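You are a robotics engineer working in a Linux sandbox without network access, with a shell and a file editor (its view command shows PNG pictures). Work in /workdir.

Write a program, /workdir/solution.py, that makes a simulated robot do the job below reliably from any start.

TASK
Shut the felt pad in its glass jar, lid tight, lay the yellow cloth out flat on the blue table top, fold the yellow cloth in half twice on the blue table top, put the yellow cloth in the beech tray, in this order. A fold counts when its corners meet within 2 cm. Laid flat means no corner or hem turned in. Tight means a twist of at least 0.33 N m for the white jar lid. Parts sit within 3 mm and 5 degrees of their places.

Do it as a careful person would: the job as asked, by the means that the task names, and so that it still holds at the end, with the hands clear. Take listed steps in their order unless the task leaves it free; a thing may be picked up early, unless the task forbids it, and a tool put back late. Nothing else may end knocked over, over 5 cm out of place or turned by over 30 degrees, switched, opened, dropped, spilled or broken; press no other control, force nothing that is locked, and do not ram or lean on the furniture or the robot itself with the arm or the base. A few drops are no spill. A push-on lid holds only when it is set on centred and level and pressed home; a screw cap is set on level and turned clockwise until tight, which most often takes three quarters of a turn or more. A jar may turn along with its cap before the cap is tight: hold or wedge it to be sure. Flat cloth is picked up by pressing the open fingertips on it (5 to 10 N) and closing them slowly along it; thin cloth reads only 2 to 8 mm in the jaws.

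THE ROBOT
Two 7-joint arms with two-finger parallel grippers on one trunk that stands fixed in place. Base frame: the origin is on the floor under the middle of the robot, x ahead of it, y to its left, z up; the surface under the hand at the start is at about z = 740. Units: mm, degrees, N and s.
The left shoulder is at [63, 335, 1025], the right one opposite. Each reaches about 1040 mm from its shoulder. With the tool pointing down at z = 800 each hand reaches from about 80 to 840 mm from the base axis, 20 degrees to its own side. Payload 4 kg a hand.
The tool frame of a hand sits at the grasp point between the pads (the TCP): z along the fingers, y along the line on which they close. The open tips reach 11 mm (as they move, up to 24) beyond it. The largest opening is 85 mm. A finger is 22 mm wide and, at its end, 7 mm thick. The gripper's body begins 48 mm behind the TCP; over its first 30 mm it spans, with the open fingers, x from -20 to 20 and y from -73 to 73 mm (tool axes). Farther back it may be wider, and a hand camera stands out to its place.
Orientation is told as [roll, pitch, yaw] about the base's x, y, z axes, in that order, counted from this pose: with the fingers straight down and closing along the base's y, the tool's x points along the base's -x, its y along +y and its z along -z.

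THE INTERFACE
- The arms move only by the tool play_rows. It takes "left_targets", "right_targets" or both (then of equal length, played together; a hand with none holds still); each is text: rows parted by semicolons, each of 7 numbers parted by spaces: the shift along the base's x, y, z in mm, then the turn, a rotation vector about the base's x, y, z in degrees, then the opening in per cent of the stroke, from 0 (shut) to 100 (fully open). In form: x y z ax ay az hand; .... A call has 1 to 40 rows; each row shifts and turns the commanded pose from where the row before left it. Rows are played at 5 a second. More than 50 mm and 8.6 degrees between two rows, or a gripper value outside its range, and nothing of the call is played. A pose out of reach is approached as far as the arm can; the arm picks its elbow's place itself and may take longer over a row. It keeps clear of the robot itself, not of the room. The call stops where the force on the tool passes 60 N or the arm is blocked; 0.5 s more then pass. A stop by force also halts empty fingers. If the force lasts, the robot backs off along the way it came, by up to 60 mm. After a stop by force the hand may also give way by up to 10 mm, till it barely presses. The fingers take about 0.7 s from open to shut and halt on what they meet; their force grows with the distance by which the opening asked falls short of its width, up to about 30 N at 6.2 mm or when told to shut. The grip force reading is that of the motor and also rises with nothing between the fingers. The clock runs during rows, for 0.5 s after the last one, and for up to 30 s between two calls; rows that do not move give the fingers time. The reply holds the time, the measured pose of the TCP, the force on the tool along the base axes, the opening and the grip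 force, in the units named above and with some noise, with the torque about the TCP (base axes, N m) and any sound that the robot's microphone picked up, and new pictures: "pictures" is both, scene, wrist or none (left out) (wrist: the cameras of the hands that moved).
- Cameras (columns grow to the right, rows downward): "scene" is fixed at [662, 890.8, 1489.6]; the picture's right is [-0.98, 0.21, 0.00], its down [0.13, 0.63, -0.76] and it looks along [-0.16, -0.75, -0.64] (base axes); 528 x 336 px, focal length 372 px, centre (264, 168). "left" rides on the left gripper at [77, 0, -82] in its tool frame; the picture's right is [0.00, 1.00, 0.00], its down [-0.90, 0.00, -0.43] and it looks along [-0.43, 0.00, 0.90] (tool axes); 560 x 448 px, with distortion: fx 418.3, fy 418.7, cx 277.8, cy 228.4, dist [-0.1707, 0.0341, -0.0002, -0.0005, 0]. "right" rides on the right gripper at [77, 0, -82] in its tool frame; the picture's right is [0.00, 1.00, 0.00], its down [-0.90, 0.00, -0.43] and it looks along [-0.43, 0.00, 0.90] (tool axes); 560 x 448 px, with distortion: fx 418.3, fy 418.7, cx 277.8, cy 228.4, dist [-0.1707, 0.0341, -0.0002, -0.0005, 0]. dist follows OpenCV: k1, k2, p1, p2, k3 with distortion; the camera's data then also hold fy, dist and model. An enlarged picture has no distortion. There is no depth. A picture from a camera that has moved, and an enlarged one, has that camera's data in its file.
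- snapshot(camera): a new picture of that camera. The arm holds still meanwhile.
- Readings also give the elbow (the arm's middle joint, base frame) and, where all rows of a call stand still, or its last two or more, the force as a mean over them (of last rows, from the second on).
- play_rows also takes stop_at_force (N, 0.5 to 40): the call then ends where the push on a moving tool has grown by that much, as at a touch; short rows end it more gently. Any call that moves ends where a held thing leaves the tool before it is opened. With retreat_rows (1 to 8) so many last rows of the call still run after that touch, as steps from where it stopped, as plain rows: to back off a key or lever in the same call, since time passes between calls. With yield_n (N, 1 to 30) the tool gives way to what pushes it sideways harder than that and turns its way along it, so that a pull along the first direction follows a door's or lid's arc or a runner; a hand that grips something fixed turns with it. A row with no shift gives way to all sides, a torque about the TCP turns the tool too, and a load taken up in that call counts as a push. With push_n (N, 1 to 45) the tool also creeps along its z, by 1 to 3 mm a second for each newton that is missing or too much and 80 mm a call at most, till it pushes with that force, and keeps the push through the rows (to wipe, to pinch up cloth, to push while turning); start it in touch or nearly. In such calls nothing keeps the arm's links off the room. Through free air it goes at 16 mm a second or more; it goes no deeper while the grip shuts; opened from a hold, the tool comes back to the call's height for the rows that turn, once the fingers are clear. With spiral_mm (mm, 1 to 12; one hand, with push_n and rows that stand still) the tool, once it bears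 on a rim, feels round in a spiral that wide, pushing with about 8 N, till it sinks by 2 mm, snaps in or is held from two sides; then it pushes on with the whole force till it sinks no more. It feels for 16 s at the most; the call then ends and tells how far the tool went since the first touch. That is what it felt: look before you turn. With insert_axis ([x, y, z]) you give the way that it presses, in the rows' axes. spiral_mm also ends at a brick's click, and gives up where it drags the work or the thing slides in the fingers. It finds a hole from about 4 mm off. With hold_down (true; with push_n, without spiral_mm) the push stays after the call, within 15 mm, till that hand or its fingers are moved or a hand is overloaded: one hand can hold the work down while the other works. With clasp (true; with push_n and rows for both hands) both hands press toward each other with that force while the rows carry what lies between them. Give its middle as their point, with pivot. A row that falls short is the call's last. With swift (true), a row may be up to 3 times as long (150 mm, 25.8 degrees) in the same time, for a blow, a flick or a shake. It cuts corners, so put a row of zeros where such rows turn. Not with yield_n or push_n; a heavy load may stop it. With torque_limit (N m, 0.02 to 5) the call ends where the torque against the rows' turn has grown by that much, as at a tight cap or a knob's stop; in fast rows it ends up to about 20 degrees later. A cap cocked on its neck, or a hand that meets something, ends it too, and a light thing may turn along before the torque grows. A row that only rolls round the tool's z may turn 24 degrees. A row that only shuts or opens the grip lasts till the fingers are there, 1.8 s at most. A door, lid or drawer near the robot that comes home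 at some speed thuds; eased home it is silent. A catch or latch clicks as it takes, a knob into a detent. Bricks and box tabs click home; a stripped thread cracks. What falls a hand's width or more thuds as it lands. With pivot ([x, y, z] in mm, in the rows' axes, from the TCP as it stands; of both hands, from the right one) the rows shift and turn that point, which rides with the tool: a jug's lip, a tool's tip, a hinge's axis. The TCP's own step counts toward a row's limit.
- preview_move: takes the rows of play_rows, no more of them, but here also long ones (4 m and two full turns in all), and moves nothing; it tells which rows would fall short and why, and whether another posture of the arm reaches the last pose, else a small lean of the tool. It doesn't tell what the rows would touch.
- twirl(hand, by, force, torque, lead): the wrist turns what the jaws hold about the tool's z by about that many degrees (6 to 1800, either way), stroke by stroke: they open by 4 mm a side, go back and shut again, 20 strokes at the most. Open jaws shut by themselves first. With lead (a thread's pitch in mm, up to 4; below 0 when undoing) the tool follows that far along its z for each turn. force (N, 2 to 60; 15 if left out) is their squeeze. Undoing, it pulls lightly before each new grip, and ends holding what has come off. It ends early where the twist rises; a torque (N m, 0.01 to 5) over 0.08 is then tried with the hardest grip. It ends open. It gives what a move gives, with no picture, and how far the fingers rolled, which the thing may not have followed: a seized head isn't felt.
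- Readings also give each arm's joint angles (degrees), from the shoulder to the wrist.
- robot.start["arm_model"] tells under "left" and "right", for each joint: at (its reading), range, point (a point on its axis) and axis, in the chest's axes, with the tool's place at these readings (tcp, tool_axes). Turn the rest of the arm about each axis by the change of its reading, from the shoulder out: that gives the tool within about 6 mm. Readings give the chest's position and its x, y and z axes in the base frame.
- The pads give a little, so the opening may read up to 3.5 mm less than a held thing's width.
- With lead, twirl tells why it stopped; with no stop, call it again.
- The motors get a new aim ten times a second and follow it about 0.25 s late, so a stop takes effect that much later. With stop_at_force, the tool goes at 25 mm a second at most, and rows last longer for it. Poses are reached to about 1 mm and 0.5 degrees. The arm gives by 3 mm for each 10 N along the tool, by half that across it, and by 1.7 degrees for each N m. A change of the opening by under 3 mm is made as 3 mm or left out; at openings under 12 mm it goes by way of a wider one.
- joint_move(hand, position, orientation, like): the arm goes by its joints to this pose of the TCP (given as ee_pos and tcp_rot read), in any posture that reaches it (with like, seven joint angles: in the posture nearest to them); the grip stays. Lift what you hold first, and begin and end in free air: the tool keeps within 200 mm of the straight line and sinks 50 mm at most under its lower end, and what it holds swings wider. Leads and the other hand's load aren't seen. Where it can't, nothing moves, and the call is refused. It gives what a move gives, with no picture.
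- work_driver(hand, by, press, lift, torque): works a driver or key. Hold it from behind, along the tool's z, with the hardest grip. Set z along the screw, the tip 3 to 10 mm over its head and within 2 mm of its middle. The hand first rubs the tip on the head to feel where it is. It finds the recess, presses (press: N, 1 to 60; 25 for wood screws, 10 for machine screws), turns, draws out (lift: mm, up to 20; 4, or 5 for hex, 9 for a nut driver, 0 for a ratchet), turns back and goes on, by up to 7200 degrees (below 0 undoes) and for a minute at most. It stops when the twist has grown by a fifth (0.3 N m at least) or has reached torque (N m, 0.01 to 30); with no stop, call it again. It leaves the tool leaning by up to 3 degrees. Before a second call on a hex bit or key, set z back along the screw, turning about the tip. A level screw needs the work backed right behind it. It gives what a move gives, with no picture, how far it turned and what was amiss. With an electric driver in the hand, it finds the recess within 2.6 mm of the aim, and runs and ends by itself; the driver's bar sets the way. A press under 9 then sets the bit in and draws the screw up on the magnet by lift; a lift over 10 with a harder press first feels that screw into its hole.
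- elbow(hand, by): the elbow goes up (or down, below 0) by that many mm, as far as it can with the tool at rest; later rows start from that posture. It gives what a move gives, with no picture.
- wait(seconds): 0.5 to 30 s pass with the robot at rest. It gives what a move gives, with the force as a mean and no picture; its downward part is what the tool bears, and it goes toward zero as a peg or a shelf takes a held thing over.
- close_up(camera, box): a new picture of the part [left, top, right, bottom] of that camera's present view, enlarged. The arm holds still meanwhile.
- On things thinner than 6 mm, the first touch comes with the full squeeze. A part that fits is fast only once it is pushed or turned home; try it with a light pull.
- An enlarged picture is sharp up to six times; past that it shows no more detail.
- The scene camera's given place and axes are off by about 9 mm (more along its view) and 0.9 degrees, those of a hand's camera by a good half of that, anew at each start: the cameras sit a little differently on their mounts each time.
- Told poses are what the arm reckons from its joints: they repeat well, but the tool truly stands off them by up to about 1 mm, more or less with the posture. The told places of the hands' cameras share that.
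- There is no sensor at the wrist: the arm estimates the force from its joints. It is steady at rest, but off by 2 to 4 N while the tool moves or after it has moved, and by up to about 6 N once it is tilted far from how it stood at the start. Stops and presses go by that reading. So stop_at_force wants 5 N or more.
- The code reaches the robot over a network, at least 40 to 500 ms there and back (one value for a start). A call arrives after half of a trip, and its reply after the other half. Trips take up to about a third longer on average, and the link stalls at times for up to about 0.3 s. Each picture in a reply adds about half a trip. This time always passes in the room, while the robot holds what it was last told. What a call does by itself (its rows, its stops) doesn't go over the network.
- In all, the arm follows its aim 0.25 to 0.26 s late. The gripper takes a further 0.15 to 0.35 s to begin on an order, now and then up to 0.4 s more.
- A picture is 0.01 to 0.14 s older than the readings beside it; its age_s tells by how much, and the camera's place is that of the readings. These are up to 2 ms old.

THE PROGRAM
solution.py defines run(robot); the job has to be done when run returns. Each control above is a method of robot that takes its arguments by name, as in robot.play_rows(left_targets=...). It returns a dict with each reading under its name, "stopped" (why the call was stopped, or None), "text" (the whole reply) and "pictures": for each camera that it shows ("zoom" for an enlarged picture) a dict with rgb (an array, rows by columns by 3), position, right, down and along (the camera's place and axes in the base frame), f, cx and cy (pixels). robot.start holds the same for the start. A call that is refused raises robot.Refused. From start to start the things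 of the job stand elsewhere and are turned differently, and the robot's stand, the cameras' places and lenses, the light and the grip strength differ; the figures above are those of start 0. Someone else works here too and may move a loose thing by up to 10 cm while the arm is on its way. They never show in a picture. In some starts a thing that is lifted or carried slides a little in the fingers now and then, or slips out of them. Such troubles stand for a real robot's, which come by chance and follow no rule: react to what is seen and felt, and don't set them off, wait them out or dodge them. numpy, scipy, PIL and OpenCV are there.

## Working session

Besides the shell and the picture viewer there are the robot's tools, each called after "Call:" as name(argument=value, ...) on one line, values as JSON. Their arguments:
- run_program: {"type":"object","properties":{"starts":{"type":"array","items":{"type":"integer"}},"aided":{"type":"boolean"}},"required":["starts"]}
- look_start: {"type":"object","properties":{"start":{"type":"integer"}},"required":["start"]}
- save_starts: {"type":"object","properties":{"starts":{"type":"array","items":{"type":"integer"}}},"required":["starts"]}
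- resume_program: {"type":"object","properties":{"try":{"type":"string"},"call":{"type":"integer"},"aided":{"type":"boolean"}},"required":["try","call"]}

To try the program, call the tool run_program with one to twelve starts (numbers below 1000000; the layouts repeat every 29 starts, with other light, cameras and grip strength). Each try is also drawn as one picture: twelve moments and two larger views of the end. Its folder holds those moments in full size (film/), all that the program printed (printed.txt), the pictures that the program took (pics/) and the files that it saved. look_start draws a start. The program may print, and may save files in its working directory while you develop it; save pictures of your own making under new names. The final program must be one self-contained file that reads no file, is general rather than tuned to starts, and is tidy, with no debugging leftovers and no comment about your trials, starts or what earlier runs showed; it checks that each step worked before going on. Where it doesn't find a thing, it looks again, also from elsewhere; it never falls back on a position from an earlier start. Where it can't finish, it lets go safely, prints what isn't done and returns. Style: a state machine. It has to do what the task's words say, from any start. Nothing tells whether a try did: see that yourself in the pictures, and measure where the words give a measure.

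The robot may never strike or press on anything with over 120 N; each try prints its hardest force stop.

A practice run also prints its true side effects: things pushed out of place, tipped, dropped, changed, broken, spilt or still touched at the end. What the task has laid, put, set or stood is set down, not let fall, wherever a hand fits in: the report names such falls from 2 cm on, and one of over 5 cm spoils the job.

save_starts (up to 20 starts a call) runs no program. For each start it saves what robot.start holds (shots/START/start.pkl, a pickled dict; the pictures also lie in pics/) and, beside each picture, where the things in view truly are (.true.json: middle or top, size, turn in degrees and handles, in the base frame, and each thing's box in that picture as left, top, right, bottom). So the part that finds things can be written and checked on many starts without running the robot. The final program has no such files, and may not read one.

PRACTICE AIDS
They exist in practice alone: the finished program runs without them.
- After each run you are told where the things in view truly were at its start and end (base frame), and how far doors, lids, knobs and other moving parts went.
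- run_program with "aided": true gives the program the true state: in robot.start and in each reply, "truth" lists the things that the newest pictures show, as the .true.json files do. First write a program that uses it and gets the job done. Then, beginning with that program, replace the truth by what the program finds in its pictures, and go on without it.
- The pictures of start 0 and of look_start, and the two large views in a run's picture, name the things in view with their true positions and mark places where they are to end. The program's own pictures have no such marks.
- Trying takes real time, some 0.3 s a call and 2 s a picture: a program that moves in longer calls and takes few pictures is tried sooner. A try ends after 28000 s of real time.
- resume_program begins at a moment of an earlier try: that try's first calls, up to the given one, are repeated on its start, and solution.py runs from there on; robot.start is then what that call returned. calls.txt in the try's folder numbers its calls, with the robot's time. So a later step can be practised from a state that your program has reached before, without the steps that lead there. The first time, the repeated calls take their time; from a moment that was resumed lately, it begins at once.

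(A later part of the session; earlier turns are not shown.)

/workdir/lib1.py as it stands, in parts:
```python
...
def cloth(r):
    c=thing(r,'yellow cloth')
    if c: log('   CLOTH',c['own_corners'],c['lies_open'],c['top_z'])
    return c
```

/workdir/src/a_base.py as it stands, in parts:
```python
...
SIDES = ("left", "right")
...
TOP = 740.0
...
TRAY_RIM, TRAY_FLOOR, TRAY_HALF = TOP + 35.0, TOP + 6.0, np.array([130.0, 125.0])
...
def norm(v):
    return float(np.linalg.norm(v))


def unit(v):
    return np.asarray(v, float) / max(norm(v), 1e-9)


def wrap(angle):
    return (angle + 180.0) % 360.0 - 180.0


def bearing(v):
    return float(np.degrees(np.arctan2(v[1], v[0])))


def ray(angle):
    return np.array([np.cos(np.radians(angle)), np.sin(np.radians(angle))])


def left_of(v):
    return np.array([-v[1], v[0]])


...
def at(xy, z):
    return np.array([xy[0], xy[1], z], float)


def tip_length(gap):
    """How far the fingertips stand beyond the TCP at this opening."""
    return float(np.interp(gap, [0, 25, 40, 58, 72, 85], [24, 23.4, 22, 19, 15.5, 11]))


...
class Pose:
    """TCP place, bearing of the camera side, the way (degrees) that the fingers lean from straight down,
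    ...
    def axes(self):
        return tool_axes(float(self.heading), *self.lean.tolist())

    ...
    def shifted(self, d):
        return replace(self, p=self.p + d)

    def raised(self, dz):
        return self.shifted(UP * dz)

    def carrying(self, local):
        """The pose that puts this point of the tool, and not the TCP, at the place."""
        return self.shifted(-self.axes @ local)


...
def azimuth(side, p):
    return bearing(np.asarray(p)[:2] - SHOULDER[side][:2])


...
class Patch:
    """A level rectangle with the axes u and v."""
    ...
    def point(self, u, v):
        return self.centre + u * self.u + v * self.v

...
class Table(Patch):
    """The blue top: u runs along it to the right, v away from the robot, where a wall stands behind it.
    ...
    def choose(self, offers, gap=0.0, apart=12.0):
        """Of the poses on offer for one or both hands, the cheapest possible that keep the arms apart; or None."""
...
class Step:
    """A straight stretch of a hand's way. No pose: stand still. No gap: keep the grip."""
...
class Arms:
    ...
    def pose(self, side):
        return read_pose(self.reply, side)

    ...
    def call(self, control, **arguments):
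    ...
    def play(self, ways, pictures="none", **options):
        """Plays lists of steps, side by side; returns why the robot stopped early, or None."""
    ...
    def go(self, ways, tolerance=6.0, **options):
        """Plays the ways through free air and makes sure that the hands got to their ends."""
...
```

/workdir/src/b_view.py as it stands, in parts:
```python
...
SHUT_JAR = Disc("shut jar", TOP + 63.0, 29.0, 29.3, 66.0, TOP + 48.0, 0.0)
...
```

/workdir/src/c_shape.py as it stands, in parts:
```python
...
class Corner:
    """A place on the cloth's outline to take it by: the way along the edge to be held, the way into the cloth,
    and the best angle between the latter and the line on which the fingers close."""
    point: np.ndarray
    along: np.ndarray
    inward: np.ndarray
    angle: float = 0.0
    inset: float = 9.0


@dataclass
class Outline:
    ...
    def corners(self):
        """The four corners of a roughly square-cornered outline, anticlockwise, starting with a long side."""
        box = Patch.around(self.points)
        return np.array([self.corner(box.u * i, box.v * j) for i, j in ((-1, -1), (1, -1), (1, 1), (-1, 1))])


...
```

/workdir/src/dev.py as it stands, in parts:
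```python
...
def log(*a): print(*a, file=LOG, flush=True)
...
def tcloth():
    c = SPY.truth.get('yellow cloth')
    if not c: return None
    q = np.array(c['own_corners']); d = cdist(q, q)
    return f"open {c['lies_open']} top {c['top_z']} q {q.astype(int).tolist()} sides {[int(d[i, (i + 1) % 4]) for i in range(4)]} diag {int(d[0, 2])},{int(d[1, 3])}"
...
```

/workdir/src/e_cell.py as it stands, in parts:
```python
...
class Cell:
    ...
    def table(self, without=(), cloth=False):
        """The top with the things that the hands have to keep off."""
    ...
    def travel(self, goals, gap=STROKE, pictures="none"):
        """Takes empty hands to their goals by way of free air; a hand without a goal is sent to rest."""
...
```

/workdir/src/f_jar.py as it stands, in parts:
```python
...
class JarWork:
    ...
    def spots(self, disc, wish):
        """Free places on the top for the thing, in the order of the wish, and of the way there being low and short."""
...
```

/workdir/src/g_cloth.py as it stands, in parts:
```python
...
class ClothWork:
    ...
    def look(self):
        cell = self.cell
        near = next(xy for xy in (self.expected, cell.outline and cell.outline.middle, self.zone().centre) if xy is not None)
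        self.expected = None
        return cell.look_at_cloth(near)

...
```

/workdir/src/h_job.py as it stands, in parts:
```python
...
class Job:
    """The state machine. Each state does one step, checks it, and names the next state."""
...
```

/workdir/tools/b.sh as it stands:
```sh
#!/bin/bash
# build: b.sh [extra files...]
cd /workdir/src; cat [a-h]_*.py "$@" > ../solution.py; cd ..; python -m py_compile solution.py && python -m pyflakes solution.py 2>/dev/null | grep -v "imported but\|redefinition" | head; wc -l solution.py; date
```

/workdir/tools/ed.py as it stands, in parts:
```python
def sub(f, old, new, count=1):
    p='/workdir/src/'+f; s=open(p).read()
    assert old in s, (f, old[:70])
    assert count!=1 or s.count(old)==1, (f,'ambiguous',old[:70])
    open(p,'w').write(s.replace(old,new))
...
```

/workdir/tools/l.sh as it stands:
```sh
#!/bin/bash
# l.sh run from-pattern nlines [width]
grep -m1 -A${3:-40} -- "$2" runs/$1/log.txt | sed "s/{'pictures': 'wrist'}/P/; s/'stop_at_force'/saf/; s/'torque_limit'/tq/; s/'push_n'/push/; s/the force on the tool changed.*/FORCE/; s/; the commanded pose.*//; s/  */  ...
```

```bash
cd /workdir && python tools/sum.py 021_start6 021_start5; C=4 W=380 python tools/show.py 021_start6; cat src/exp2.py src/explib.py | head -140
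```

```text
021 5 <search 17> <pad 88> <lid 117> <tighte 189> <park 250> <flatte 268> 0.20 [120S t28 w90] 0.44 [137 t-37 w-180] 0.65 [324 t-1 w-90] 0.90 [330 t0 w90] 1.01F [FOLD 336 t0 w90] <second 501> 0.46(est 20 true 34,36) [FOLD 150 t-89 w90] <stow 553> 0.23(est 19 true max 58) [0 t-31 w-116] 0.23(est 11 true max 43) !The job is done.!
021 6 <search 16> <pad 68> <lid 104> <tighte 150> <park 212> <flatte 231> 0.26 [107S t-1 w-90] 0.61 [318 t12 w90] 0.94 [329 t2 w-90] 0.94 [320 t1 w90] 0.92 [331 t-0 w-90] 0.94 [332 t-0 w90] 1.00F [FOLD 337 t0 w90] <second 564> 0.51(est 5 true 22,41) [FOLD 169 t-89 w90] <stow 625> 0.23(est 17 true max 33) [0 t16 w-78] 0.24(est 31 true max 112) !The job is done.!
def look(A,T,side,xy,tag,height=600):
    a=azimuth(side,xy); cam=at(xy-ray(a)*170,TOP+height)
    for tilt in (32,38,44,50):
        P=Pose(cam,a,ray(a)*tilt); P=P.shifted(-P.axes@np.array([77,0,-82.]))
        if T.allows(side,P): break
    A.go({side:[Step(P,gap=85)]},pictures='both')
    return tcloth(A.robot,tag)
def pinch_pose(T,side,xy,close,w):
    best=None
    for h in (bearing(close)+90,bearing(close)-90):
        t=ray(h) if ray(h)@ray(azimuth(side,xy))>0 else -ray(h)
        P=T.reach(side,at(xy,TOP+26),h,t,most=45)
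        if P is None: continue
        z=P.axes[:,2]; tl=np.radians(norm(P.lean))
        P=replace(P,p=at(xy,TOP+1+11*np.sin(tl))-z*tip_length(w))
        cost=norm(P.lean)+abs(wrap(h-azimuth(side,xy)))*0.1
        if T.allows(side,P) and (best is None or cost<best[0]): best=(cost,P)
def pinch(A,T,spots,w,push=7):
    P={}
    for s,(xy,d) in spots.items():
        for k in (0,20,-20,45,-45,70,-70,90):
            dd=ray(bearing(d)+k); P[s]=pinch_pose(T,s,xy,dd,w)
            if P[s]: spots[s]=(xy,dd); break
    A.go({s:[Step(P[s].raised(90),gap=w),Step(P[s].raised(15))] for s in P})
    A.play({s:[Step(P[s].raised(2),speed=60)] for s in P},stop_at_force=8)
    A.play({s:[Step(rows=3)] for s in P},push_n=push)
    A.play({s:[Step(A.pose(s).shifted(at(spots[s][1]*(w-14)/2,tip_length(14)-tip_length(w))),gap=14,rows=6,ramp=True),Step(gap=0,rows=2)] for s in P},push_n=push,pictures='wrist')
    return all(A.gap(s)>1.3 for s in P)
def release(A,T,outs,w,press,extra=0):
    A.play({s:[Step(rows=4)] for s in outs},push_n=press)
    A.play({s:[Step(A.pose(s).shifted(at(outs[s]*w/2,tip_length(w)-24)),gap=w,rows=6,ramp=True),Step(A.pose(s).shifted(at(outs[s]*(w/2+extra),tip_length(w)-24)),rows=2)] for s in outs},push_n=press)
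    A.play({s:[Step(A.pose(s).raised(90))] for s in outs},pictures='wrist')
def flat_pose(T,s,xy,z,h):
    t=ray(h) if ray(h)@ray(azimuth(s,xy))>0 else -ray(h)
    P=T.reach(s,at(xy,z),h)
    if P is None: raise Trouble(f'no pose {s} {xy} {z} {h}')
    return P
def park(A): A.play({'right':[Step(rest_pose('right'))],'left':[Step(A.pose('left').raised(100))]})
def run(robot):
    robot=Spy(robot); A=Arms(robot)
    for k,v in json.load(open('/workdir/tools/layouts.json'))[str(START%29)].items(): robot.truth.setdefault(k,v)
    T=true_table(robot); V=bearing(T.v)
    i=(START//29)%12; ang=(0,45,90)[i%3]; w=(50,62)[i//3%2]; inset=(-3,7)[i//6]
    log('PARAM',ang,w,inset)
    for s in SIDES: A.swing(s,rest_pose(s))
    uc=-135; zone=T.point(uc,-30); out={'left':-T.u,'right':T.u}
    p=np.array(robot.truth['glass jar']['centre'][:2]); a=flat_pose(T,'left',p,790,0); b=replace(a,p=at(T.point(-470,150),791))
    A.play({'left':[Step(a.raised(100),gap=80),Step(a),Step(gap=50,rows=3),Step(a.raised(100)),Step(b.raised(100)),Step(b),Step(gap=80,rows=3),Step(b.raised(100))]})
    def corners(q,pair,ang,w,inset):
        a,b=sorted(pair,key=lambda k:T.local(q[k])[0]); o2={}
        for s,k,o in(('left',a,b),('right',b,a)):
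            n=(2*k-o)%4; e=unit(q[o][:2]-q[k][:2]); f=unit(q[n][:2]-q[k][:2]); f=unit(f-e*(e@f)); c=q[k][:2]
            o2[s]={0:(c+e*(inset+w/2)+f*9,e),90:(c+f*(inset+w/2)+e*9,f),45:(c+unit(e+f)*(inset+4+w/2),unit(e+f))}[ang]
        return o2
    def carry(sep,H,*pts):
        return {s:[Step(flat_pose(T,s,T.point(uc,v)+out[s]*sep/2,z,H[s]),speed=sp) for v,z,sp in pts] for s in SIDES}
    def stretch(H,sep0,v):
        A.play({s:[Step(A.pose(s).raised(60))] for s in SIDES})
        A.play(carry(sep0,H,(v,1170,230)))
        A.play(carry(420,H,(v,1170,14)),stop_at_force=5,pictures='scene')
        sep=norm(A.pose('left').p-A.pose('right').p)-3; log('sep',sep); return sep
    H={s:V for s in SIDES}
    q,op=look(A,T,'left',zone,'look0')
    # first lay, sequential pinches
    for s,k in(('left',2),('right',1)):
        for ww in (45,60,70):
            d=unit(q[:,:2].mean(0)-q[k][:2])
            if pinch(A,T,{s:(q[k][:2]+d*(ww/2+8),d)},ww): break
            A.play({s:[Step(A.pose(s).raised(60))]},pictures='wrist'); q,_=tcloth(robot)
        if s=='left':
            p=A.pose(s); A.go({s:[Step(p.raised(40)),Step(T.reach(s,p.p+at(-T.u*110,60),p.heading))]},pictures='scene'); q,_=tcloth(robot)
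    sep=stretch(H,220,190)
    A.play(carry(sep,H,(190,1130,120),(-165,790,150),(-195,767,60)))
    release(A,T,out,50,4,10); park(A)
    for it in range(4):
        q,op=look(A,T,'left',zone,f'look{it+1}')
        fold=op>0.95 and it>0
        away=not fold and it%2==0
        pair=max([(k,(k+1)%4) for k in range(4)],key=lambda p:sum(T.local(q[k])[1] for k in p)*(1 if away else -1))
        sp=corners(q,pair,ang,w,inset)
        if not pinch(A,T,sp,w):
            log('FAILED PINCH'); release(A,T,{s:-sp[s][1] for s in SIDES},w,4); park(A); continue
        H={s:A.pose(s).heading for s in SIDES}; P={s:A.pose(s) for s in SIDES}
        ed=P['right'].p[:2]-P['left'].p[:2]; turn=wrap(bearing(T.u)-bearing(ed)); H={s:H[s]+turn for s in SIDES}
        outs={s:-ray(bearing(sp[s][1])+turn) for s in SIDES}
        other=[k for k in range(4) if k not in pair]
        f=left_of(unit(ed)); mid=(P['left'].p[:2]+P['right'].p[:2])/2
        L=abs((q[other,:2].mean(0)-mid)@f); e0=abs((q[list(pair),:2].mean(0)-mid)@f); log('L',L,e0,'sep0',norm(ed))
        if fold:
            sep=norm(ed); A.play({s:[Step(A.pose(s).raised(60))] for s in SIDES})
            A.play(carry(sep,H,(-100,1100,230),(-250,1170,200),(-250,960,200),(-80,800,200),(-205+L,785,150)),pictures='scene'); tcloth(robot,'flipped')
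            A.play(carry(sep,H,(-205+L*.6,890,150),(-205+L*.4,890,150),(-205+e0+25,795,150),(-205+e0,769,60)),pictures='scene'); tcloth(robot,'folded, held')
            release(A,T,outs,w,4); park(A); look(A,T,'left',zone,'fold1'); return
        sep=stretch(H,norm(ed)-10,-250 if away else 190)
        if away: A.play(carry(sep,H,(-250,960,200),(-80,800,200),(140,790,150),(175-e0,767,60)),pictures='scene')
        else: A.play(carry(sep,H,(190,1130,120),(-175+e0,790,150),(-205+e0,767,60)),pictures='scene')
        release(A,T,outs,w,4,5); park(A)
def look(A,T,side,xy,tag,height=600):
    a=azimuth(side,xy); cam=at(xy-ray(a)*170,TOP+height)
    P=[Pose(cam,a,ray(a)*t) for t in (32,38,44,50)]; P=T.first(side,[p.shifted(-p.axes@np.array([77,0,-82.])) for p in P])
    A.go({side:[Step(P,gap=85)]},pictures='both')
    return tcloth(A.robot,tag)
def touching(xy,heading,gap,z=TOP+1):
    out=[]
    for t in sorted(np.arange(-45,46,7.5),key=abs):
        P=Pose(at(xy,0),heading,ray(heading)*t); out.append(replace(P,p=at(xy,z+11*np.sin(np.radians(abs(t))))-P.axes[:,2]*tip_length(gap)))
    return out
def hovering(side,p,heading,away):
    r=ray(azimuth(side,p))
    return [Pose(p,heading,r*a-away*b) for a in (0,10,-12,20,30,40,50,60) for b in (0,12,24)]
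def held(T,mid,angle,sep,z,rel,gap=None):
    e=ray(angle); ch={}
    for s,k in(('left',-1),('right',1)):
        xy=mid+k*e*sep/2
        ch[s]=hovering(s,at(xy,z),angle+rel[s],k*e) if gap is None else touching(xy,angle+rel[s],gap,z)
    return T.pair(ch)
def pinch2(A,T,P,dirs,w,push=7):
    A.go({s:[Step(P[s].raised(90),gap=w),Step(P[s].raised(15))] for s in P})
    A.play({s:[Step(P[s].raised(4),speed=60)] for s in P},stop_at_force=8)
    A.play({s:[Step(rows=3)] for s in P},push_n=push)
    A.play({s:[Step(A.pose(s).shifted(at(dirs[s]*(w-14)/2,tip_length(14)-tip_length(w))),gap=14,rows=6,ramp=True),Step(gap=0,rows=2)] for s in P},push_n=push,pictures='wrist')
def release(A,T,outs,w,press,extra=0):
    A.play({s:[Step(rows=4)] for s in outs},push_n=press)
    A.play({s:[Step(A.pose(s).shifted(at(outs[s]*w/2,tip_length(w)-24)),gap=w,rows=6,ramp=True),Step(A.pose(s).shifted(at(outs[s]*(w/2+extra),tip_length(w)-24)),rows=2)] for s in outs},push_n=press)
    A.play({s:[Step(A.pose(s).raised(90))] for s in outs},pictures='wrist')
def park(A): A.play({'right':[Step(rest_pose('right'))],'left':[Step(A.pose('left').raised(100))]})
def table_of(robot):
    for k,v in json.load(open('/workdir/tools/layouts.json'))[str(START%29)].items(): robot.truth.setdefault(k,v)
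    return true_table(robot)
```

View /workdir/out/m.png

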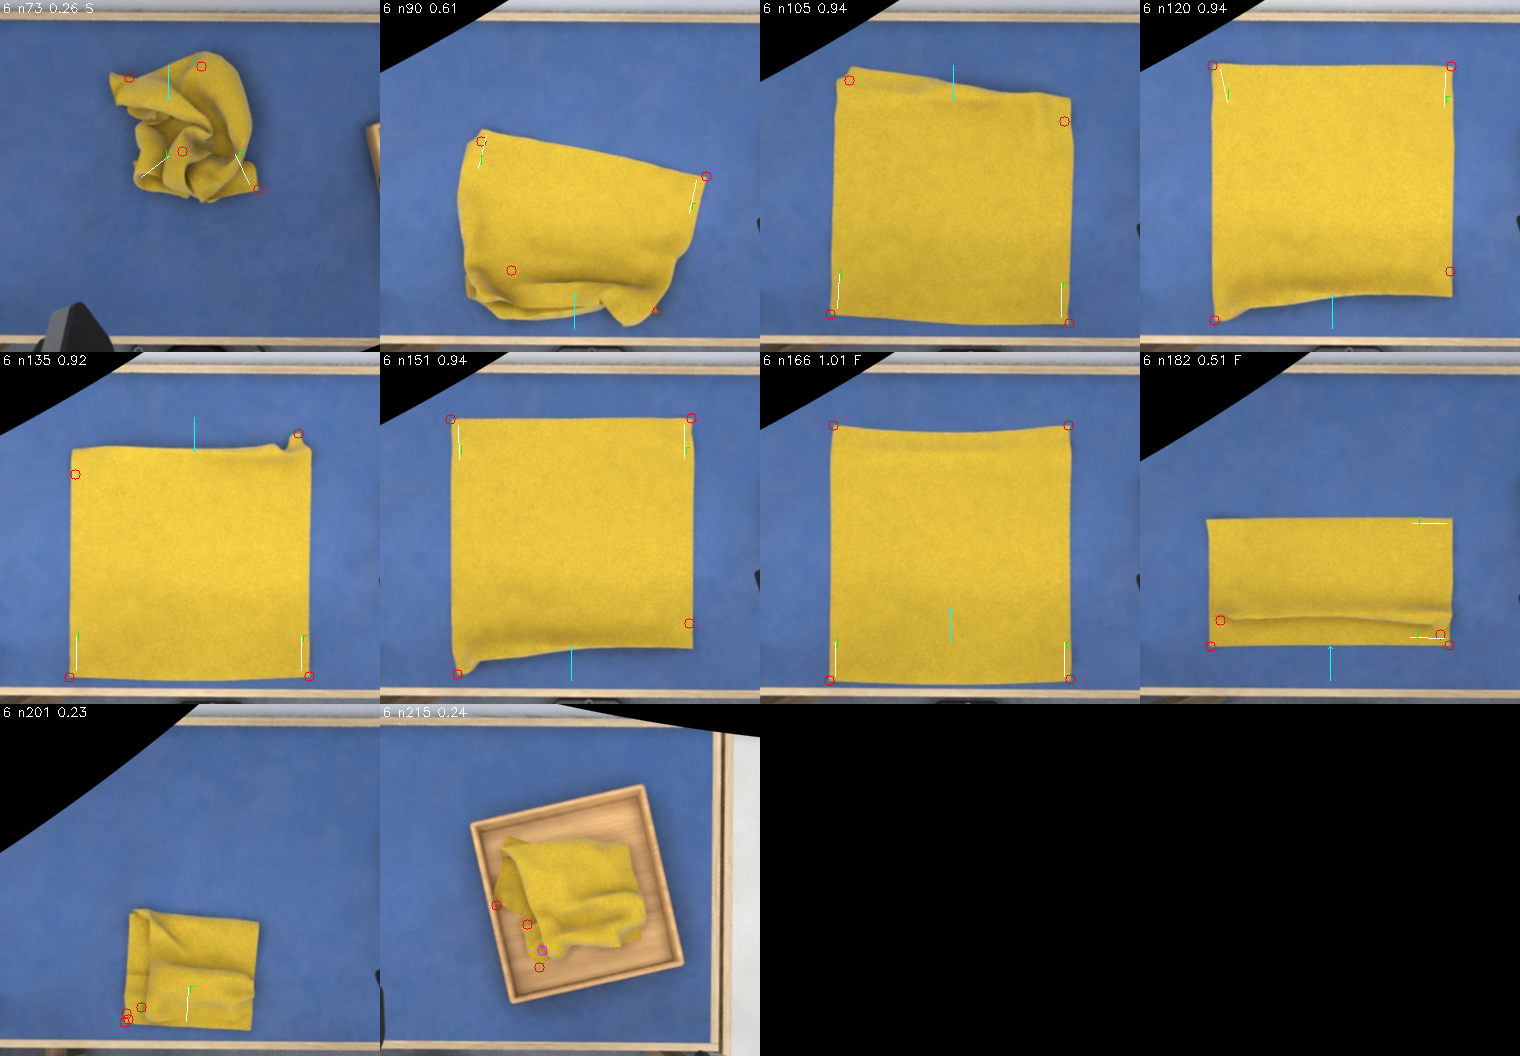

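```bash
cd /workdir && for s in 5 6 12 25; do echo == $s; sed -n '/STATE second_fold/,$p' runs/021_start$s/log.txt | grep -E "STATE|8r pinch|LOOK" | sed 's/  */ /g' | cut -c1-260; done; tools/l.sh 021_start6 "^\[166\]" 22 230; grep -n "^ *16[4-8]" runs/021_start6/calls.txt | cut -c1-150; grep SEARCH runs/021_start6/log.txt | cut -c1-300; grep CAL runs/021_start6/log.txt; cat tools/v0.py
```

```text
== 5
STATE second_fold n=154 t=500.9 real=951
 LOOK share 0.459 whole True flat False sides [358. 168. 358. 168.] miss 20 TRUE open 0.47 top 763.0 q [[477, 276, 743], [465, -54, 743], [437, -74, 741], [441, 281, 741]] sides [330, 34, 355, 36] diag 352,335
[161] 528.7s 8r pinch<fold {'push_n': 8.0} |l [448.4 -26.1 767.5] h-0 l[25 0] F[ 1.3 -1.5 7.5] Mz0.11 gap 4.5/35 |r [597. -26.5 766.5] h-0 l[0 0] F[-1.9 -2.9 8.7] Mz0.08 gap 3.2/8
STATE stow n=170 t=553.4 real=1132
 LOOK share 0.234 whole True flat False sides [181. 170. 188. 167.] miss 19 TRUE open 0.24 top 777.0 q [[447, 59, 743], [478, 51, 751], [463, 89, 746], [429, 82, 748]] sides [33, 41, 34, 29] diag 34,58
[178] 579.7s 8r pinch<lay_down {'push_n': 8.0} |r [483.6 14.3 767.5] h95 l[0 0] F[-2.5 -0.5 9.2] Mz-0.04 gap 6.0/15
 LOOK share 0.230 whole True flat False sides [184. 157. 176. 176.] miss 11 TRUE open 0.22 top 783.0 q [[554, -242, 752], [557, -237, 759], [576, -205, 752], [565, -205, 748]] sides [9, 37, 11, 38] diag 43,34
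== 6
STATE second_fold n=179 t=564.3 real=1156
 LOOK share 0.510 whole True flat False sides [360. 187. 354. 187.] miss 5 TRUE open 0.52 top 761.0 q [[516, 157, 743], [498, -166, 743], [481, -180, 741], [478, 172, 747]] sides [323, 22, 352, 41] diag 338,338
[186] 590.8s 8r pinch<fold {'push_n': 8.0} |l [ 497.4 -132.6 768.7] h-1 l[16 -1] F[1.5 0. 8.1] Mz0.12 gap 2.8/13 |r [ 662.8 -131.2 766.5] h-1 l[0 0] F[-1.7 -0.3 7.2] Mz-0.07 gap 3.6/40
STATE stow n=198 t=624.6 real=1412
 LOOK share 0.235 whole True flat False sides [191. 168. 188. 161.] miss 17 TRUE open 0.24 top 773.0 q [[456, 91, 741], [465, 70, 746], [447, 89, 744], [443, 95, 741]] sides [23, 26, 7, 13] diag 9,33
[205] 648.7s 8r pinch<lay_down {'push_n': 8.0} |r [490.1 1.5 768.3] h87 l[0 1] F[0.9 1.4 8. ] Mz-0.24 gap 6.0/21
 LOOK share 0.238 whole True flat False sides [191. 194. 181. 151.] miss 31 TRUE open 0.23 top 787.0 q [[618, -326, 747], [551, -394, 750], [526, -390, 747], [590, -372, 747]] sides [95, 25, 66, 53] diag 112,44
== 12
STATE second_fold n=149 t=456.4 real=856
 LOOK share 0.462 whole True flat False sides [381. 160. 377. 160.] miss 17 TRUE open 0.47 top 761.0 q [[542, -136, 749], [492, -138, 741], [484, 236, 742], [521, 218, 743]] sides [50, 374, 41, 354] diag 376,357
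[156] 484.4s 8r pinch<fold {'push_n': 8.0} |l [636. 194. 767.5] h3 l[1 0] F[-2.6 0.7 8.2] Mz-0.13 gap 5.6/6 |r [497.3 187.9 767.5] h3 l[25 1] F[2.9 0.1 7.3] Mz-0.07 gap 2.5/12
STATE stow n=165 t=507.7 real=1019
 LOOK share 0.235 whole True flat False sides [186. 161. 195. 163.] miss 11 TRUE open 0.24 top 784.0 q [[488, 4, 742], [493, -39, 741], [496, -42, 743], [514, 5, 753]] sides [43, 4, 51, 28] diag 46,50
[173] 536.0s 8r pinch<lay_down {'push_n': 8.0} |r [544.3 35.8 766.9] h85 l[0 0] F[0.3 0.1 8. ] Mz-0.18 gap 7.6/4
 LOOK share 0.225 whole True flat False sides [181. 136. 212. 171.] miss 46 TRUE open 0.21 top 800.0 q [[611, -375, 747], [612, -300, 747], [593, -281, 747], [630, -290, 767]] sides [75, 26, 43, 89] diag 95,28
== 25
STATE second_fold n=161 t=538.5 real=1015
 LOOK share 0.456 whole True flat False sides [377. 160. 374. 158.] miss 19 TRUE open 0.46 top 770.0 q [[445, 322, 741], [451, 315, 743], [512, -50, 743], [444, -53, 743]] sides [9, 370, 68, 375] diag 377,368
[168] 563.5s 8r pinch<fold {'push_n': 8.0} |l [455.5 -2.3 767.8] h-1 l[25 0] F[-0.3 1.6 7.3] Mz0.06 gap 2.5/41 |r [594.9 -4.2 766.8] h-2 l[0 0] F[-1.1 1.4 7.6] Mz0.19 gap 2.5/41
STATE stow n=183 t=613.7 real=1269
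 LOOK share 0.277 whole True flat False sides [172. 198. 185. 183.] miss 35 TRUE open 0.29 top 776.0 q [[456, 86, 745], [412, 19, 741], [504, -4, 763], [468, 42, 745]] sides [80, 97, 61, 45] diag 103,60
[190] 635.3s 8r pinch<lay_down {'push_n': 8.0} |r [495.7 -14. 768.8] h86 l[0 0] F[-2.9 0.3 7.1] Mz0.04 gap 3.5/41
 LOOK share 0.246 whole True flat False sides [186. 183. 182. 174.] miss 26 TRUE open 0.24 top 779.0 q [[600, -169, 750], [547, -322, 747], [636, -256, 756], [599, -203, 762]] sides [161, 111, 64, 36] diag 94,130
[166] Nones close_up _look<flatten {'camera': 'right', 'box': [80, 2, 454, 379]}
 PLAN fold True span 337->0.0 cost 13 turn 0 way 90 edge [-128 -168] l[-298 -175] cl90 tilt0 r[39 -175] cl90 tilt0
[167] 530.2s 13r travel<pinch P |l [459.3 165.1 855.8] h90 l[0 0] F[0.9 0.1 -0.3] Mz0.13 gap 50.4/0 |r [461. -173.8 856.2] h90 l[0 0] F[-1.3 1.2 0.2] Mz-0.2 gap 50.4/0
[168] 531.9s 3r pinch<fold |l [459.4 163.1 773. ] h90 l[0 0] F[0.3 1.6 0.4] Mz0.24 gap 50.4/0 |r [461. -173.1 772.7] h90 l[0 0] F[-0.1 0.8 -0.3] Mz-0.08 gap 50.4/0
[169] 534.4s 9r pinch<fold {push: 8.0} |l [460. 163. 762.9] h90 l[0 0] F[-0.4 1.3 7.6] Mz0.29 gap 50.8/1 |r [461.2 -173.2 762.3] h90 l[0 0] F[-1.2 -1.1 7.8] Mz-0.21 gap 50.4/1
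[170] 541.5s 8r pinch<fold {push: 8.0} |l [479.9 162.4 766.3] h90 l[0 0] F[0.8 1.9 8. ] Mz0.06 gap 2.8/11 |r [480.7 -173.1 765.7] h90 l[0 0] F[-0.3 -0.2 7.9] Mz-0.17 gap 2.8/6
 CORNERS [array([427.5, 172.2]), array([429.1, -182.8])] open 0.95 top 759.0 q [[464, 173, 740], [465, -182, 741], [802, -181, 741], [802, 170, 741]] sides [355, 337, 351, 338] diag 489,487
[171] 544.4s 11r follow<fold |l [536.5 174.4 1150.9] h90 l[0 0] F[-0.8 1.1 -0.4] Mz0.11 gap 2.8/11 |r [538.3 -163.5 1149.4] h90 l[0 0] F[-1.8 0.9 -0.8] Mz-0.04 gap 2.8/6
[172] 546.2s 5r follow<fold |l [388.2 164.1 1153.6] h90 l[0 0] F[-0.3 1.3 0.5] Mz0.04 gap 2.8/10 |r [389.4 -174.1 1153.7] h90 l[0 0] F[0.1 0.1 -1. ] Mz-0.2 gap 2.8/7
[173] 547.6s wait fold<flatten {'seconds': 0.8}
[174] 555.4s 36r follow<fold P |l [601.7 163.9 888.4] h90 l[0 0] F[1.8 1.4 0.2] Mz0.21 gap 2.8/11 |r [602.9 -173.7 889.4] h90 l[0 0] F[-1.7 0.5 -1.3] Mz-0.01 gap 2.8/7
 TRAIL left [485.8 167.4] aim [484.1 172.6] open 0.49 top 882.0 q [[591, 173, 847], [593, -181, 849], [489, -187, 741], [487, 166, 747]] sides [354, 150, 353, 144] diag 388,376
 TRAIL right [488.9 -184.6] aim [485.8 -182.4] open 0.49 top 882.0 q [[591, 173, 847], [593, -181, 849], [489, -187, 741], [487, 166, 747]] sides [354, 150, 353, 144] diag 388,376
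[175] 557.4s 4r follow<fold |l [564.6 159. 796.7] h90 l[0 0] F[1. 0.9 0.7] Mz0.27 gap 2.8/11 |r [567.6 -174.7 797.1] h90 l[0 0] F[0.1 0.2 -0.7] Mz-0.23 gap 2.8/6
[176] 558.6s 3r follow<fold |l [543.2 158.8 771.8] h91 l[0 0] F[0.5 0.2 2.3] Mz0.21 gap 2.8/11 |r [545.7 -174.6 770.8] h91 l[0 0] F[0.1 1.9 0.3] Mz-0.13 gap 2.8/6
[177] 560.1s 4r release<fold {push: 4.0} |l [543.2 158.6 770.2] h91 l[0 0] F[0. -1. 3.] Mz0.2 gap 2.8/11 |r [546. -174.3 767.5] h91 l[0 0] F[-0.9 2.4 2.3] Mz-0.15 gap 2.8/7
[178] 562.3s 8r release<fold {push: 4.0} |l [517.9 158.6 764.4] h91 l[0 0] F[0.7 1.2 2.6] Mz0.16 gap 50.4/0 |r [520.9 -174.9 763.3] h91 l[0 0] F[-0.9 0.1 5.2] Mz-0.23 gap 50.4/1
[179] 564.3s 3r release<fold |l [518. 159.7 853.2] h91 l[0 0] F[-0.5 1.3 -0.1] Mz0.15 gap 50.4/0 |r [520.6 -174.8 850.1] h91 l[0 0] F[-0.9 -1.7 -0.3] Mz-0.13 gap 50.0/0
STATE second_fold n=179 t=564.3 real=1156
[180] 567.0s 10r travel<look |l [414.6 502.1 1060.1] h25 l[0 0] F[-1. 1.1 0.2] Mz0.0 gap 85.2/0
[181] 571.0s 13r travel<look P |r [483.9 -69.6 1246.3] h32 l[24 15] F[-1. -1.6 -1.6] Mz-0.08 gap 85.2/0
 LOOK share 0.510 whole True flat False sides [360. 187. 354. 187.] miss 5 TRUE open 0.52 top 761.0 q [[516, 157, 743], [498, -166, 743], [481, -180, 741], [478, 172, 747]] sides [323, 22, 352, 41] diag 338,338
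[182] Nones close_up _look<second_fold {'camera': 'right', 'box': [109, 48, 425, 327]}
164:164 512.7 s play_rows
165:165 518.2 s play_rows
166:166 518.6 s close_up
167:167 530.2 s play_rows
168:168 531.9 s play_rows
  SEARCH True top [ 654.2 -132.8] -89.7 [506.  242.3] tray (array([ 636.6, -436.4]), 13) [630.0, -443.0, 757.0] -77.0 {'jar': array([-6.4, -2.5]), 'pad': array([ 6.2, 14.2]), 'lid': array([-5.3, -1.9])}
  CAL left [-1.9 -3.3  8.4] [ 0.2  -0.31  0.29] err [ 2.  -0.2]
  CAL right [5.  2.8 3.2] [-0.29  0.28 -0.43] err [0.7 0.2]
import pickle,json,glob,os,sys,numpy as np,cv2
for f in os.environ.get('SRC','a_base.py b_view.py c_shape.py d_plan.py').split(): exec(open('/workdir/src/'+f).read())
np.set_printoptions(precision=2, suppress=True, linewidth=200)
def pic(f):
    p=json.load(open(f[:-4]+'.json')); p['rgb']=cv2.imread(f)[:,:,::-1].copy(); return p
def truth(s):
    T={}
    for f in glob.glob(f'/workdir/shots/{s}/pics/*.true.json'):
        for t in json.load(open(f))['things']: T[t['name']]=t
    return T
LAY=json.load(open('/workdir/tools/layouts.json'))
def view(f,mount=np.zeros(6)):
    p=pic(f); c=View(p).colour_cast(); return View(p,mount,cast=c if c is not None else (0,0))
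def ttable(s):
    t=LAY[str(s%29)]['blue table top']; u=ray(t['yaw']); c=np.array(t['top'][:2],float)
    return Table(c,u if left_of(u)@c>0 else -u,np.array([492,229.]))
def old_looks():
    import re
    for f in sorted(glob.glob('/workdir/runs/01[45]_*/log.txt')):
        d=os.path.dirname(f); s=int(d.split('start')[-1])
        P=[f for f in sorted(glob.glob(d+'/pics/*_left.png')) if os.path.exists(f.replace('_left','_scene')) and not os.path.exists(f.replace('_left','_right'))]
        M=re.findall(r'CLOTH (look\d|fold1) (\[\[.*\]\]) open ([\d.]+)',open(f).read())
        for p,m in zip(P,M): yield s,p,np.array(json.loads(m[1]),float),float(m[2]),m[0]
def draw(O,T,q=None,size=300,scale=2.0,marks=()):
    xy=Patch(O.middle,T.u,np.full(2,size*scale/2)).grid(scale)[:size,:size]
    im=O.view.sample(O.view.picture['rgb'],xy,TOP+2).astype(np.uint8)[::-1,:,::-1].copy()
    px=lambda p:(int((p[:2]-O.middle)@T.u/scale+size/2),int(size/2-(p[:2]-O.middle)@T.v/scale))
    for p in O.points[::3]: cv2.circle(im,px(p),0,(0,0,0),-1)
    if q is not None:
        for k,p in enumerate(q): cv2.circle(im,px(p),5,(0,0,255) if p[2]<747 else (255,0,255),1)
    return im,px
def grid(tiles,cols,out='/workdir/out/m.png'):
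    tiles=list(tiles)
    while len(tiles)%cols: tiles.append(tiles[0]*0)
    cv2.imwrite(out,np.vstack([np.hstack(tiles[i:i+cols]) for i in range(0,len(tiles),cols)]))
```

```bash
cd /workdir && cp -r src src_021 && cat > /tmp/e.py <<'EOF'
import sys; sys.path.insert(0,'/workdir/tools')
from ed import *
sub('c_shape.py','''    inset: float = 9.0
''','''    inset: float = 9.0
    astride: bool = False
''')
EOF
cat tools/ed.py
cat > src/exp4.py <<'EOF'


def restore(robot, run='021_start6'):
    job = Job(robot); cell = job.cell
    cell.top = Table(np.array([654.2, -132.8]), ray(-89.7), np.array([506., 242.3]))
    cell.tray = Patch(np.array([636.6, -436.4]), ray(13.), TRAY_HALF)
    cell.mounts['left'] = np.array([-1.9, -3.3, 8.4, .2, -.31, .29]); cell.mounts['right'] = np.array([5., 2.8, 3.2, -.29, .28, -.43])
    cell.places = {SHUT_JAR: cell.top.point(-460, 0)}
    return job

def tips_at(T, spots, gap, z=TOP + 1., leans=(0,)):
    """spots: side -> (xy, closing); both fingertips on the level z"""
    offers = {}
    for s, (xy, cl) in spots.items():
        offers[s] = []
        for sense in (1, -1):
            h = bearing(cl) + 90 * sense
            for t in np.arange(-48., 49., 8.):
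                offers[s].append(Pose(at(xy, z), h, ray(h) * t, abs(t) + abs(wrap(h - azimuth(s, xy))) / 50).carrying([-11. * np.sign(t), 0, tip_length(gap)]))
    return T.choose(offers, gap)

def squeeze(A, P, w, push, shift=None, rows=6):
    A.go({s: [Step(p.raised(12.), w, speed=150.)] for s, p in P.items()}, tolerance=12.)
    A.play({s: [Step(rows=9)] for s in P}, push_n=push, insert_axis=[0, 0, -1.])
    A.play({s: [Step(rows=3)] for s in P}, push_n=push, insert_axis=[0, 0, -1.])
    grown = tip_length(14.) - tip_length(w)
    A.play({s: [Step(A.pose(s).shifted((at(shift[s], 0) if shift else 0) - grown * p.axes[:, 2]), 14., rows=rows, ramp=True), Step(gap=0., rows=2)] for s, p in P.items()}, push_n=push, insert_axis=[0, 0, -1.], pictures='both')
    log('   pinched', tcloth())

def rel(A, marks, speed):
    base = {s: A.pose(s) for s in SIDES}
    return {s: [Step(base[s].shifted(np.array(m, float)), speed=speed) for m in marks] for s in SIDES}

def mid_fold(job, o, k, way, w, push, inset=11.):
    cell, A = job.cell, job.cell.arms; T = cell.table()
    c = o.corners(); ends = [(c[k] + c[(k + 1) % 4]) / 2, (c[(k + 2) % 4] + c[(k + 3) % 4]) / 2]; L = norm(c[k] - c[(k + 1) % 4])
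    e = unit(ends[1] - ends[0]); cl = left_of(e); way = cl * np.sign(cl @ way)
    pts = [ends[0] + e * inset, ends[1] - e * inset]
    P = min(filter(None, (tips_at(T, {s: (p, cl) for s, p in zip(ss, pts)}, w) for ss in (SIDES, SIDES[::-1]))), key=cost_of)
    cell.travel({s: p.raised(95.) for s, p in P.items()}, w)
    squeeze(A, P, w, push)
    tail = L / 2 - w / 2
    A.play(rel(A, [at((0, 0), tail + 40)], 120.), pictures='both'); log('   hanging', tcloth())
    A.play(rel(A, [at(-way * 90, 0)], 120.)); A.call('wait', seconds=1.)
    A.play(rel(A, [at((0, 0), -28), at(way * 60, -58), at(way * (tail + 60), -tail - 5)], 120.), pictures='both'); log('   low', tcloth())
    A.play(rel(A, [at(way * 25, -30)], 60.), pictures='both'); log('   landed', tcloth())
    A.play({s: [Step(rows=4)] for s in P}, push_n=3., insert_axis=[0, 0, -1.])
    A.play({s: [Step(A.pose(s).shifted(at(way * 25, 0)), 50., rows=6, ramp=True), Step(rows=2)] for s in P}, pictures='both'); log('   opened', tcloth())
    A.play(rel(A, [at((0, 0), 90)], 150.))
    job.cloth.expected = np.mean([A.pose(s).p[:2] for s in SIDES], 0) - way * 80
    return job.cloth.look()

def side_along(o, d):
    c = o.corners(); return max(range(4), key=lambda k: unit(c[(k + 1) % 4] - c[k]) @ d)

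def main(robot):
    job = restore(robot); T = job.cell.top
    o = job.cloth.look()
    o = mid_fold(job, o, side_along(o, T.v), T.v, 50., 8.)
    o = mid_fold(job, o, side_along(o, T.u), T.u, 50., 8.)
EOF
tools/b.sh dev.py exp4.py
```

```text
def sub(f, old, new, count=1):
    p='/workdir/src/'+f; s=open(p).read()
    assert old in s, (f, old[:70])
    assert count!=1 or s.count(old)==1, (f,'ambiguous',old[:70])
    open(p,'w').write(s.replace(old,new))
def between(f, a, b, new):
    p='/workdir/src/'+f; s=open(p).read()
    i=s.index(a); j=s.index(b,i) if b else len(s)
    open(p,'w').write(s[:i]+new+s[j:])
1898 solution.py
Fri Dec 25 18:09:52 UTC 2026
```

Call:
resume_program(try="021_start6", call=166, aided=true)

```text
start 6: the program ran to its end; ended at 613 s after 34 calls; force stops 1, the hardest at 62 N; side effects: none; picture: runs/022_start6/film.png
truly, at the start (base frame, mm): glass jar middle [513.0, 202.0, 770.0], turned -173.0 degrees; felt pad middle [548.0, 94.0, 752.0], turned -114.0 degrees; white jar lid middle [616.0, 199.0, 747.0], turned -53.0 degrees; yellow cloth middle [709.0, -32.0, 762.0], its own corners [[690.0, -24.0, 741.0], [634.0, -136.0, 741.0], [815.0, -52.0, 742.0], [799.0, 54.0, 741.0]], 26% lying open; blue table top top [650.0, -140.0, 740.0], turned 90.0 degrees; cloth tray top [630.0, -443.0, 746.0], turned -77.0 degrees; beech tray middle [630.0, -443.0, 757.0], turned -77.0 degrees
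truly, at the end (base frame, mm): glass jar middle [446.0, 333.0, 770.0], turned 103.0 degrees; white jar lid middle [446.0, 333.0, 796.0], turned -59.0 degrees; yellow cloth middle [700.0, -155.0, 748.0], its own corners [[591.0, -96.0, 741.0], [604.0, -178.0, 741.0], [603.0, -164.0, 741.0], [638.0, -43.0, 747.0]], 28% lying open; blue table top top [650.0, -140.0, 740.0], turned 90.0 degrees; cloth tray top [630.0, -443.0, 746.0], turned -77.0 degrees
```

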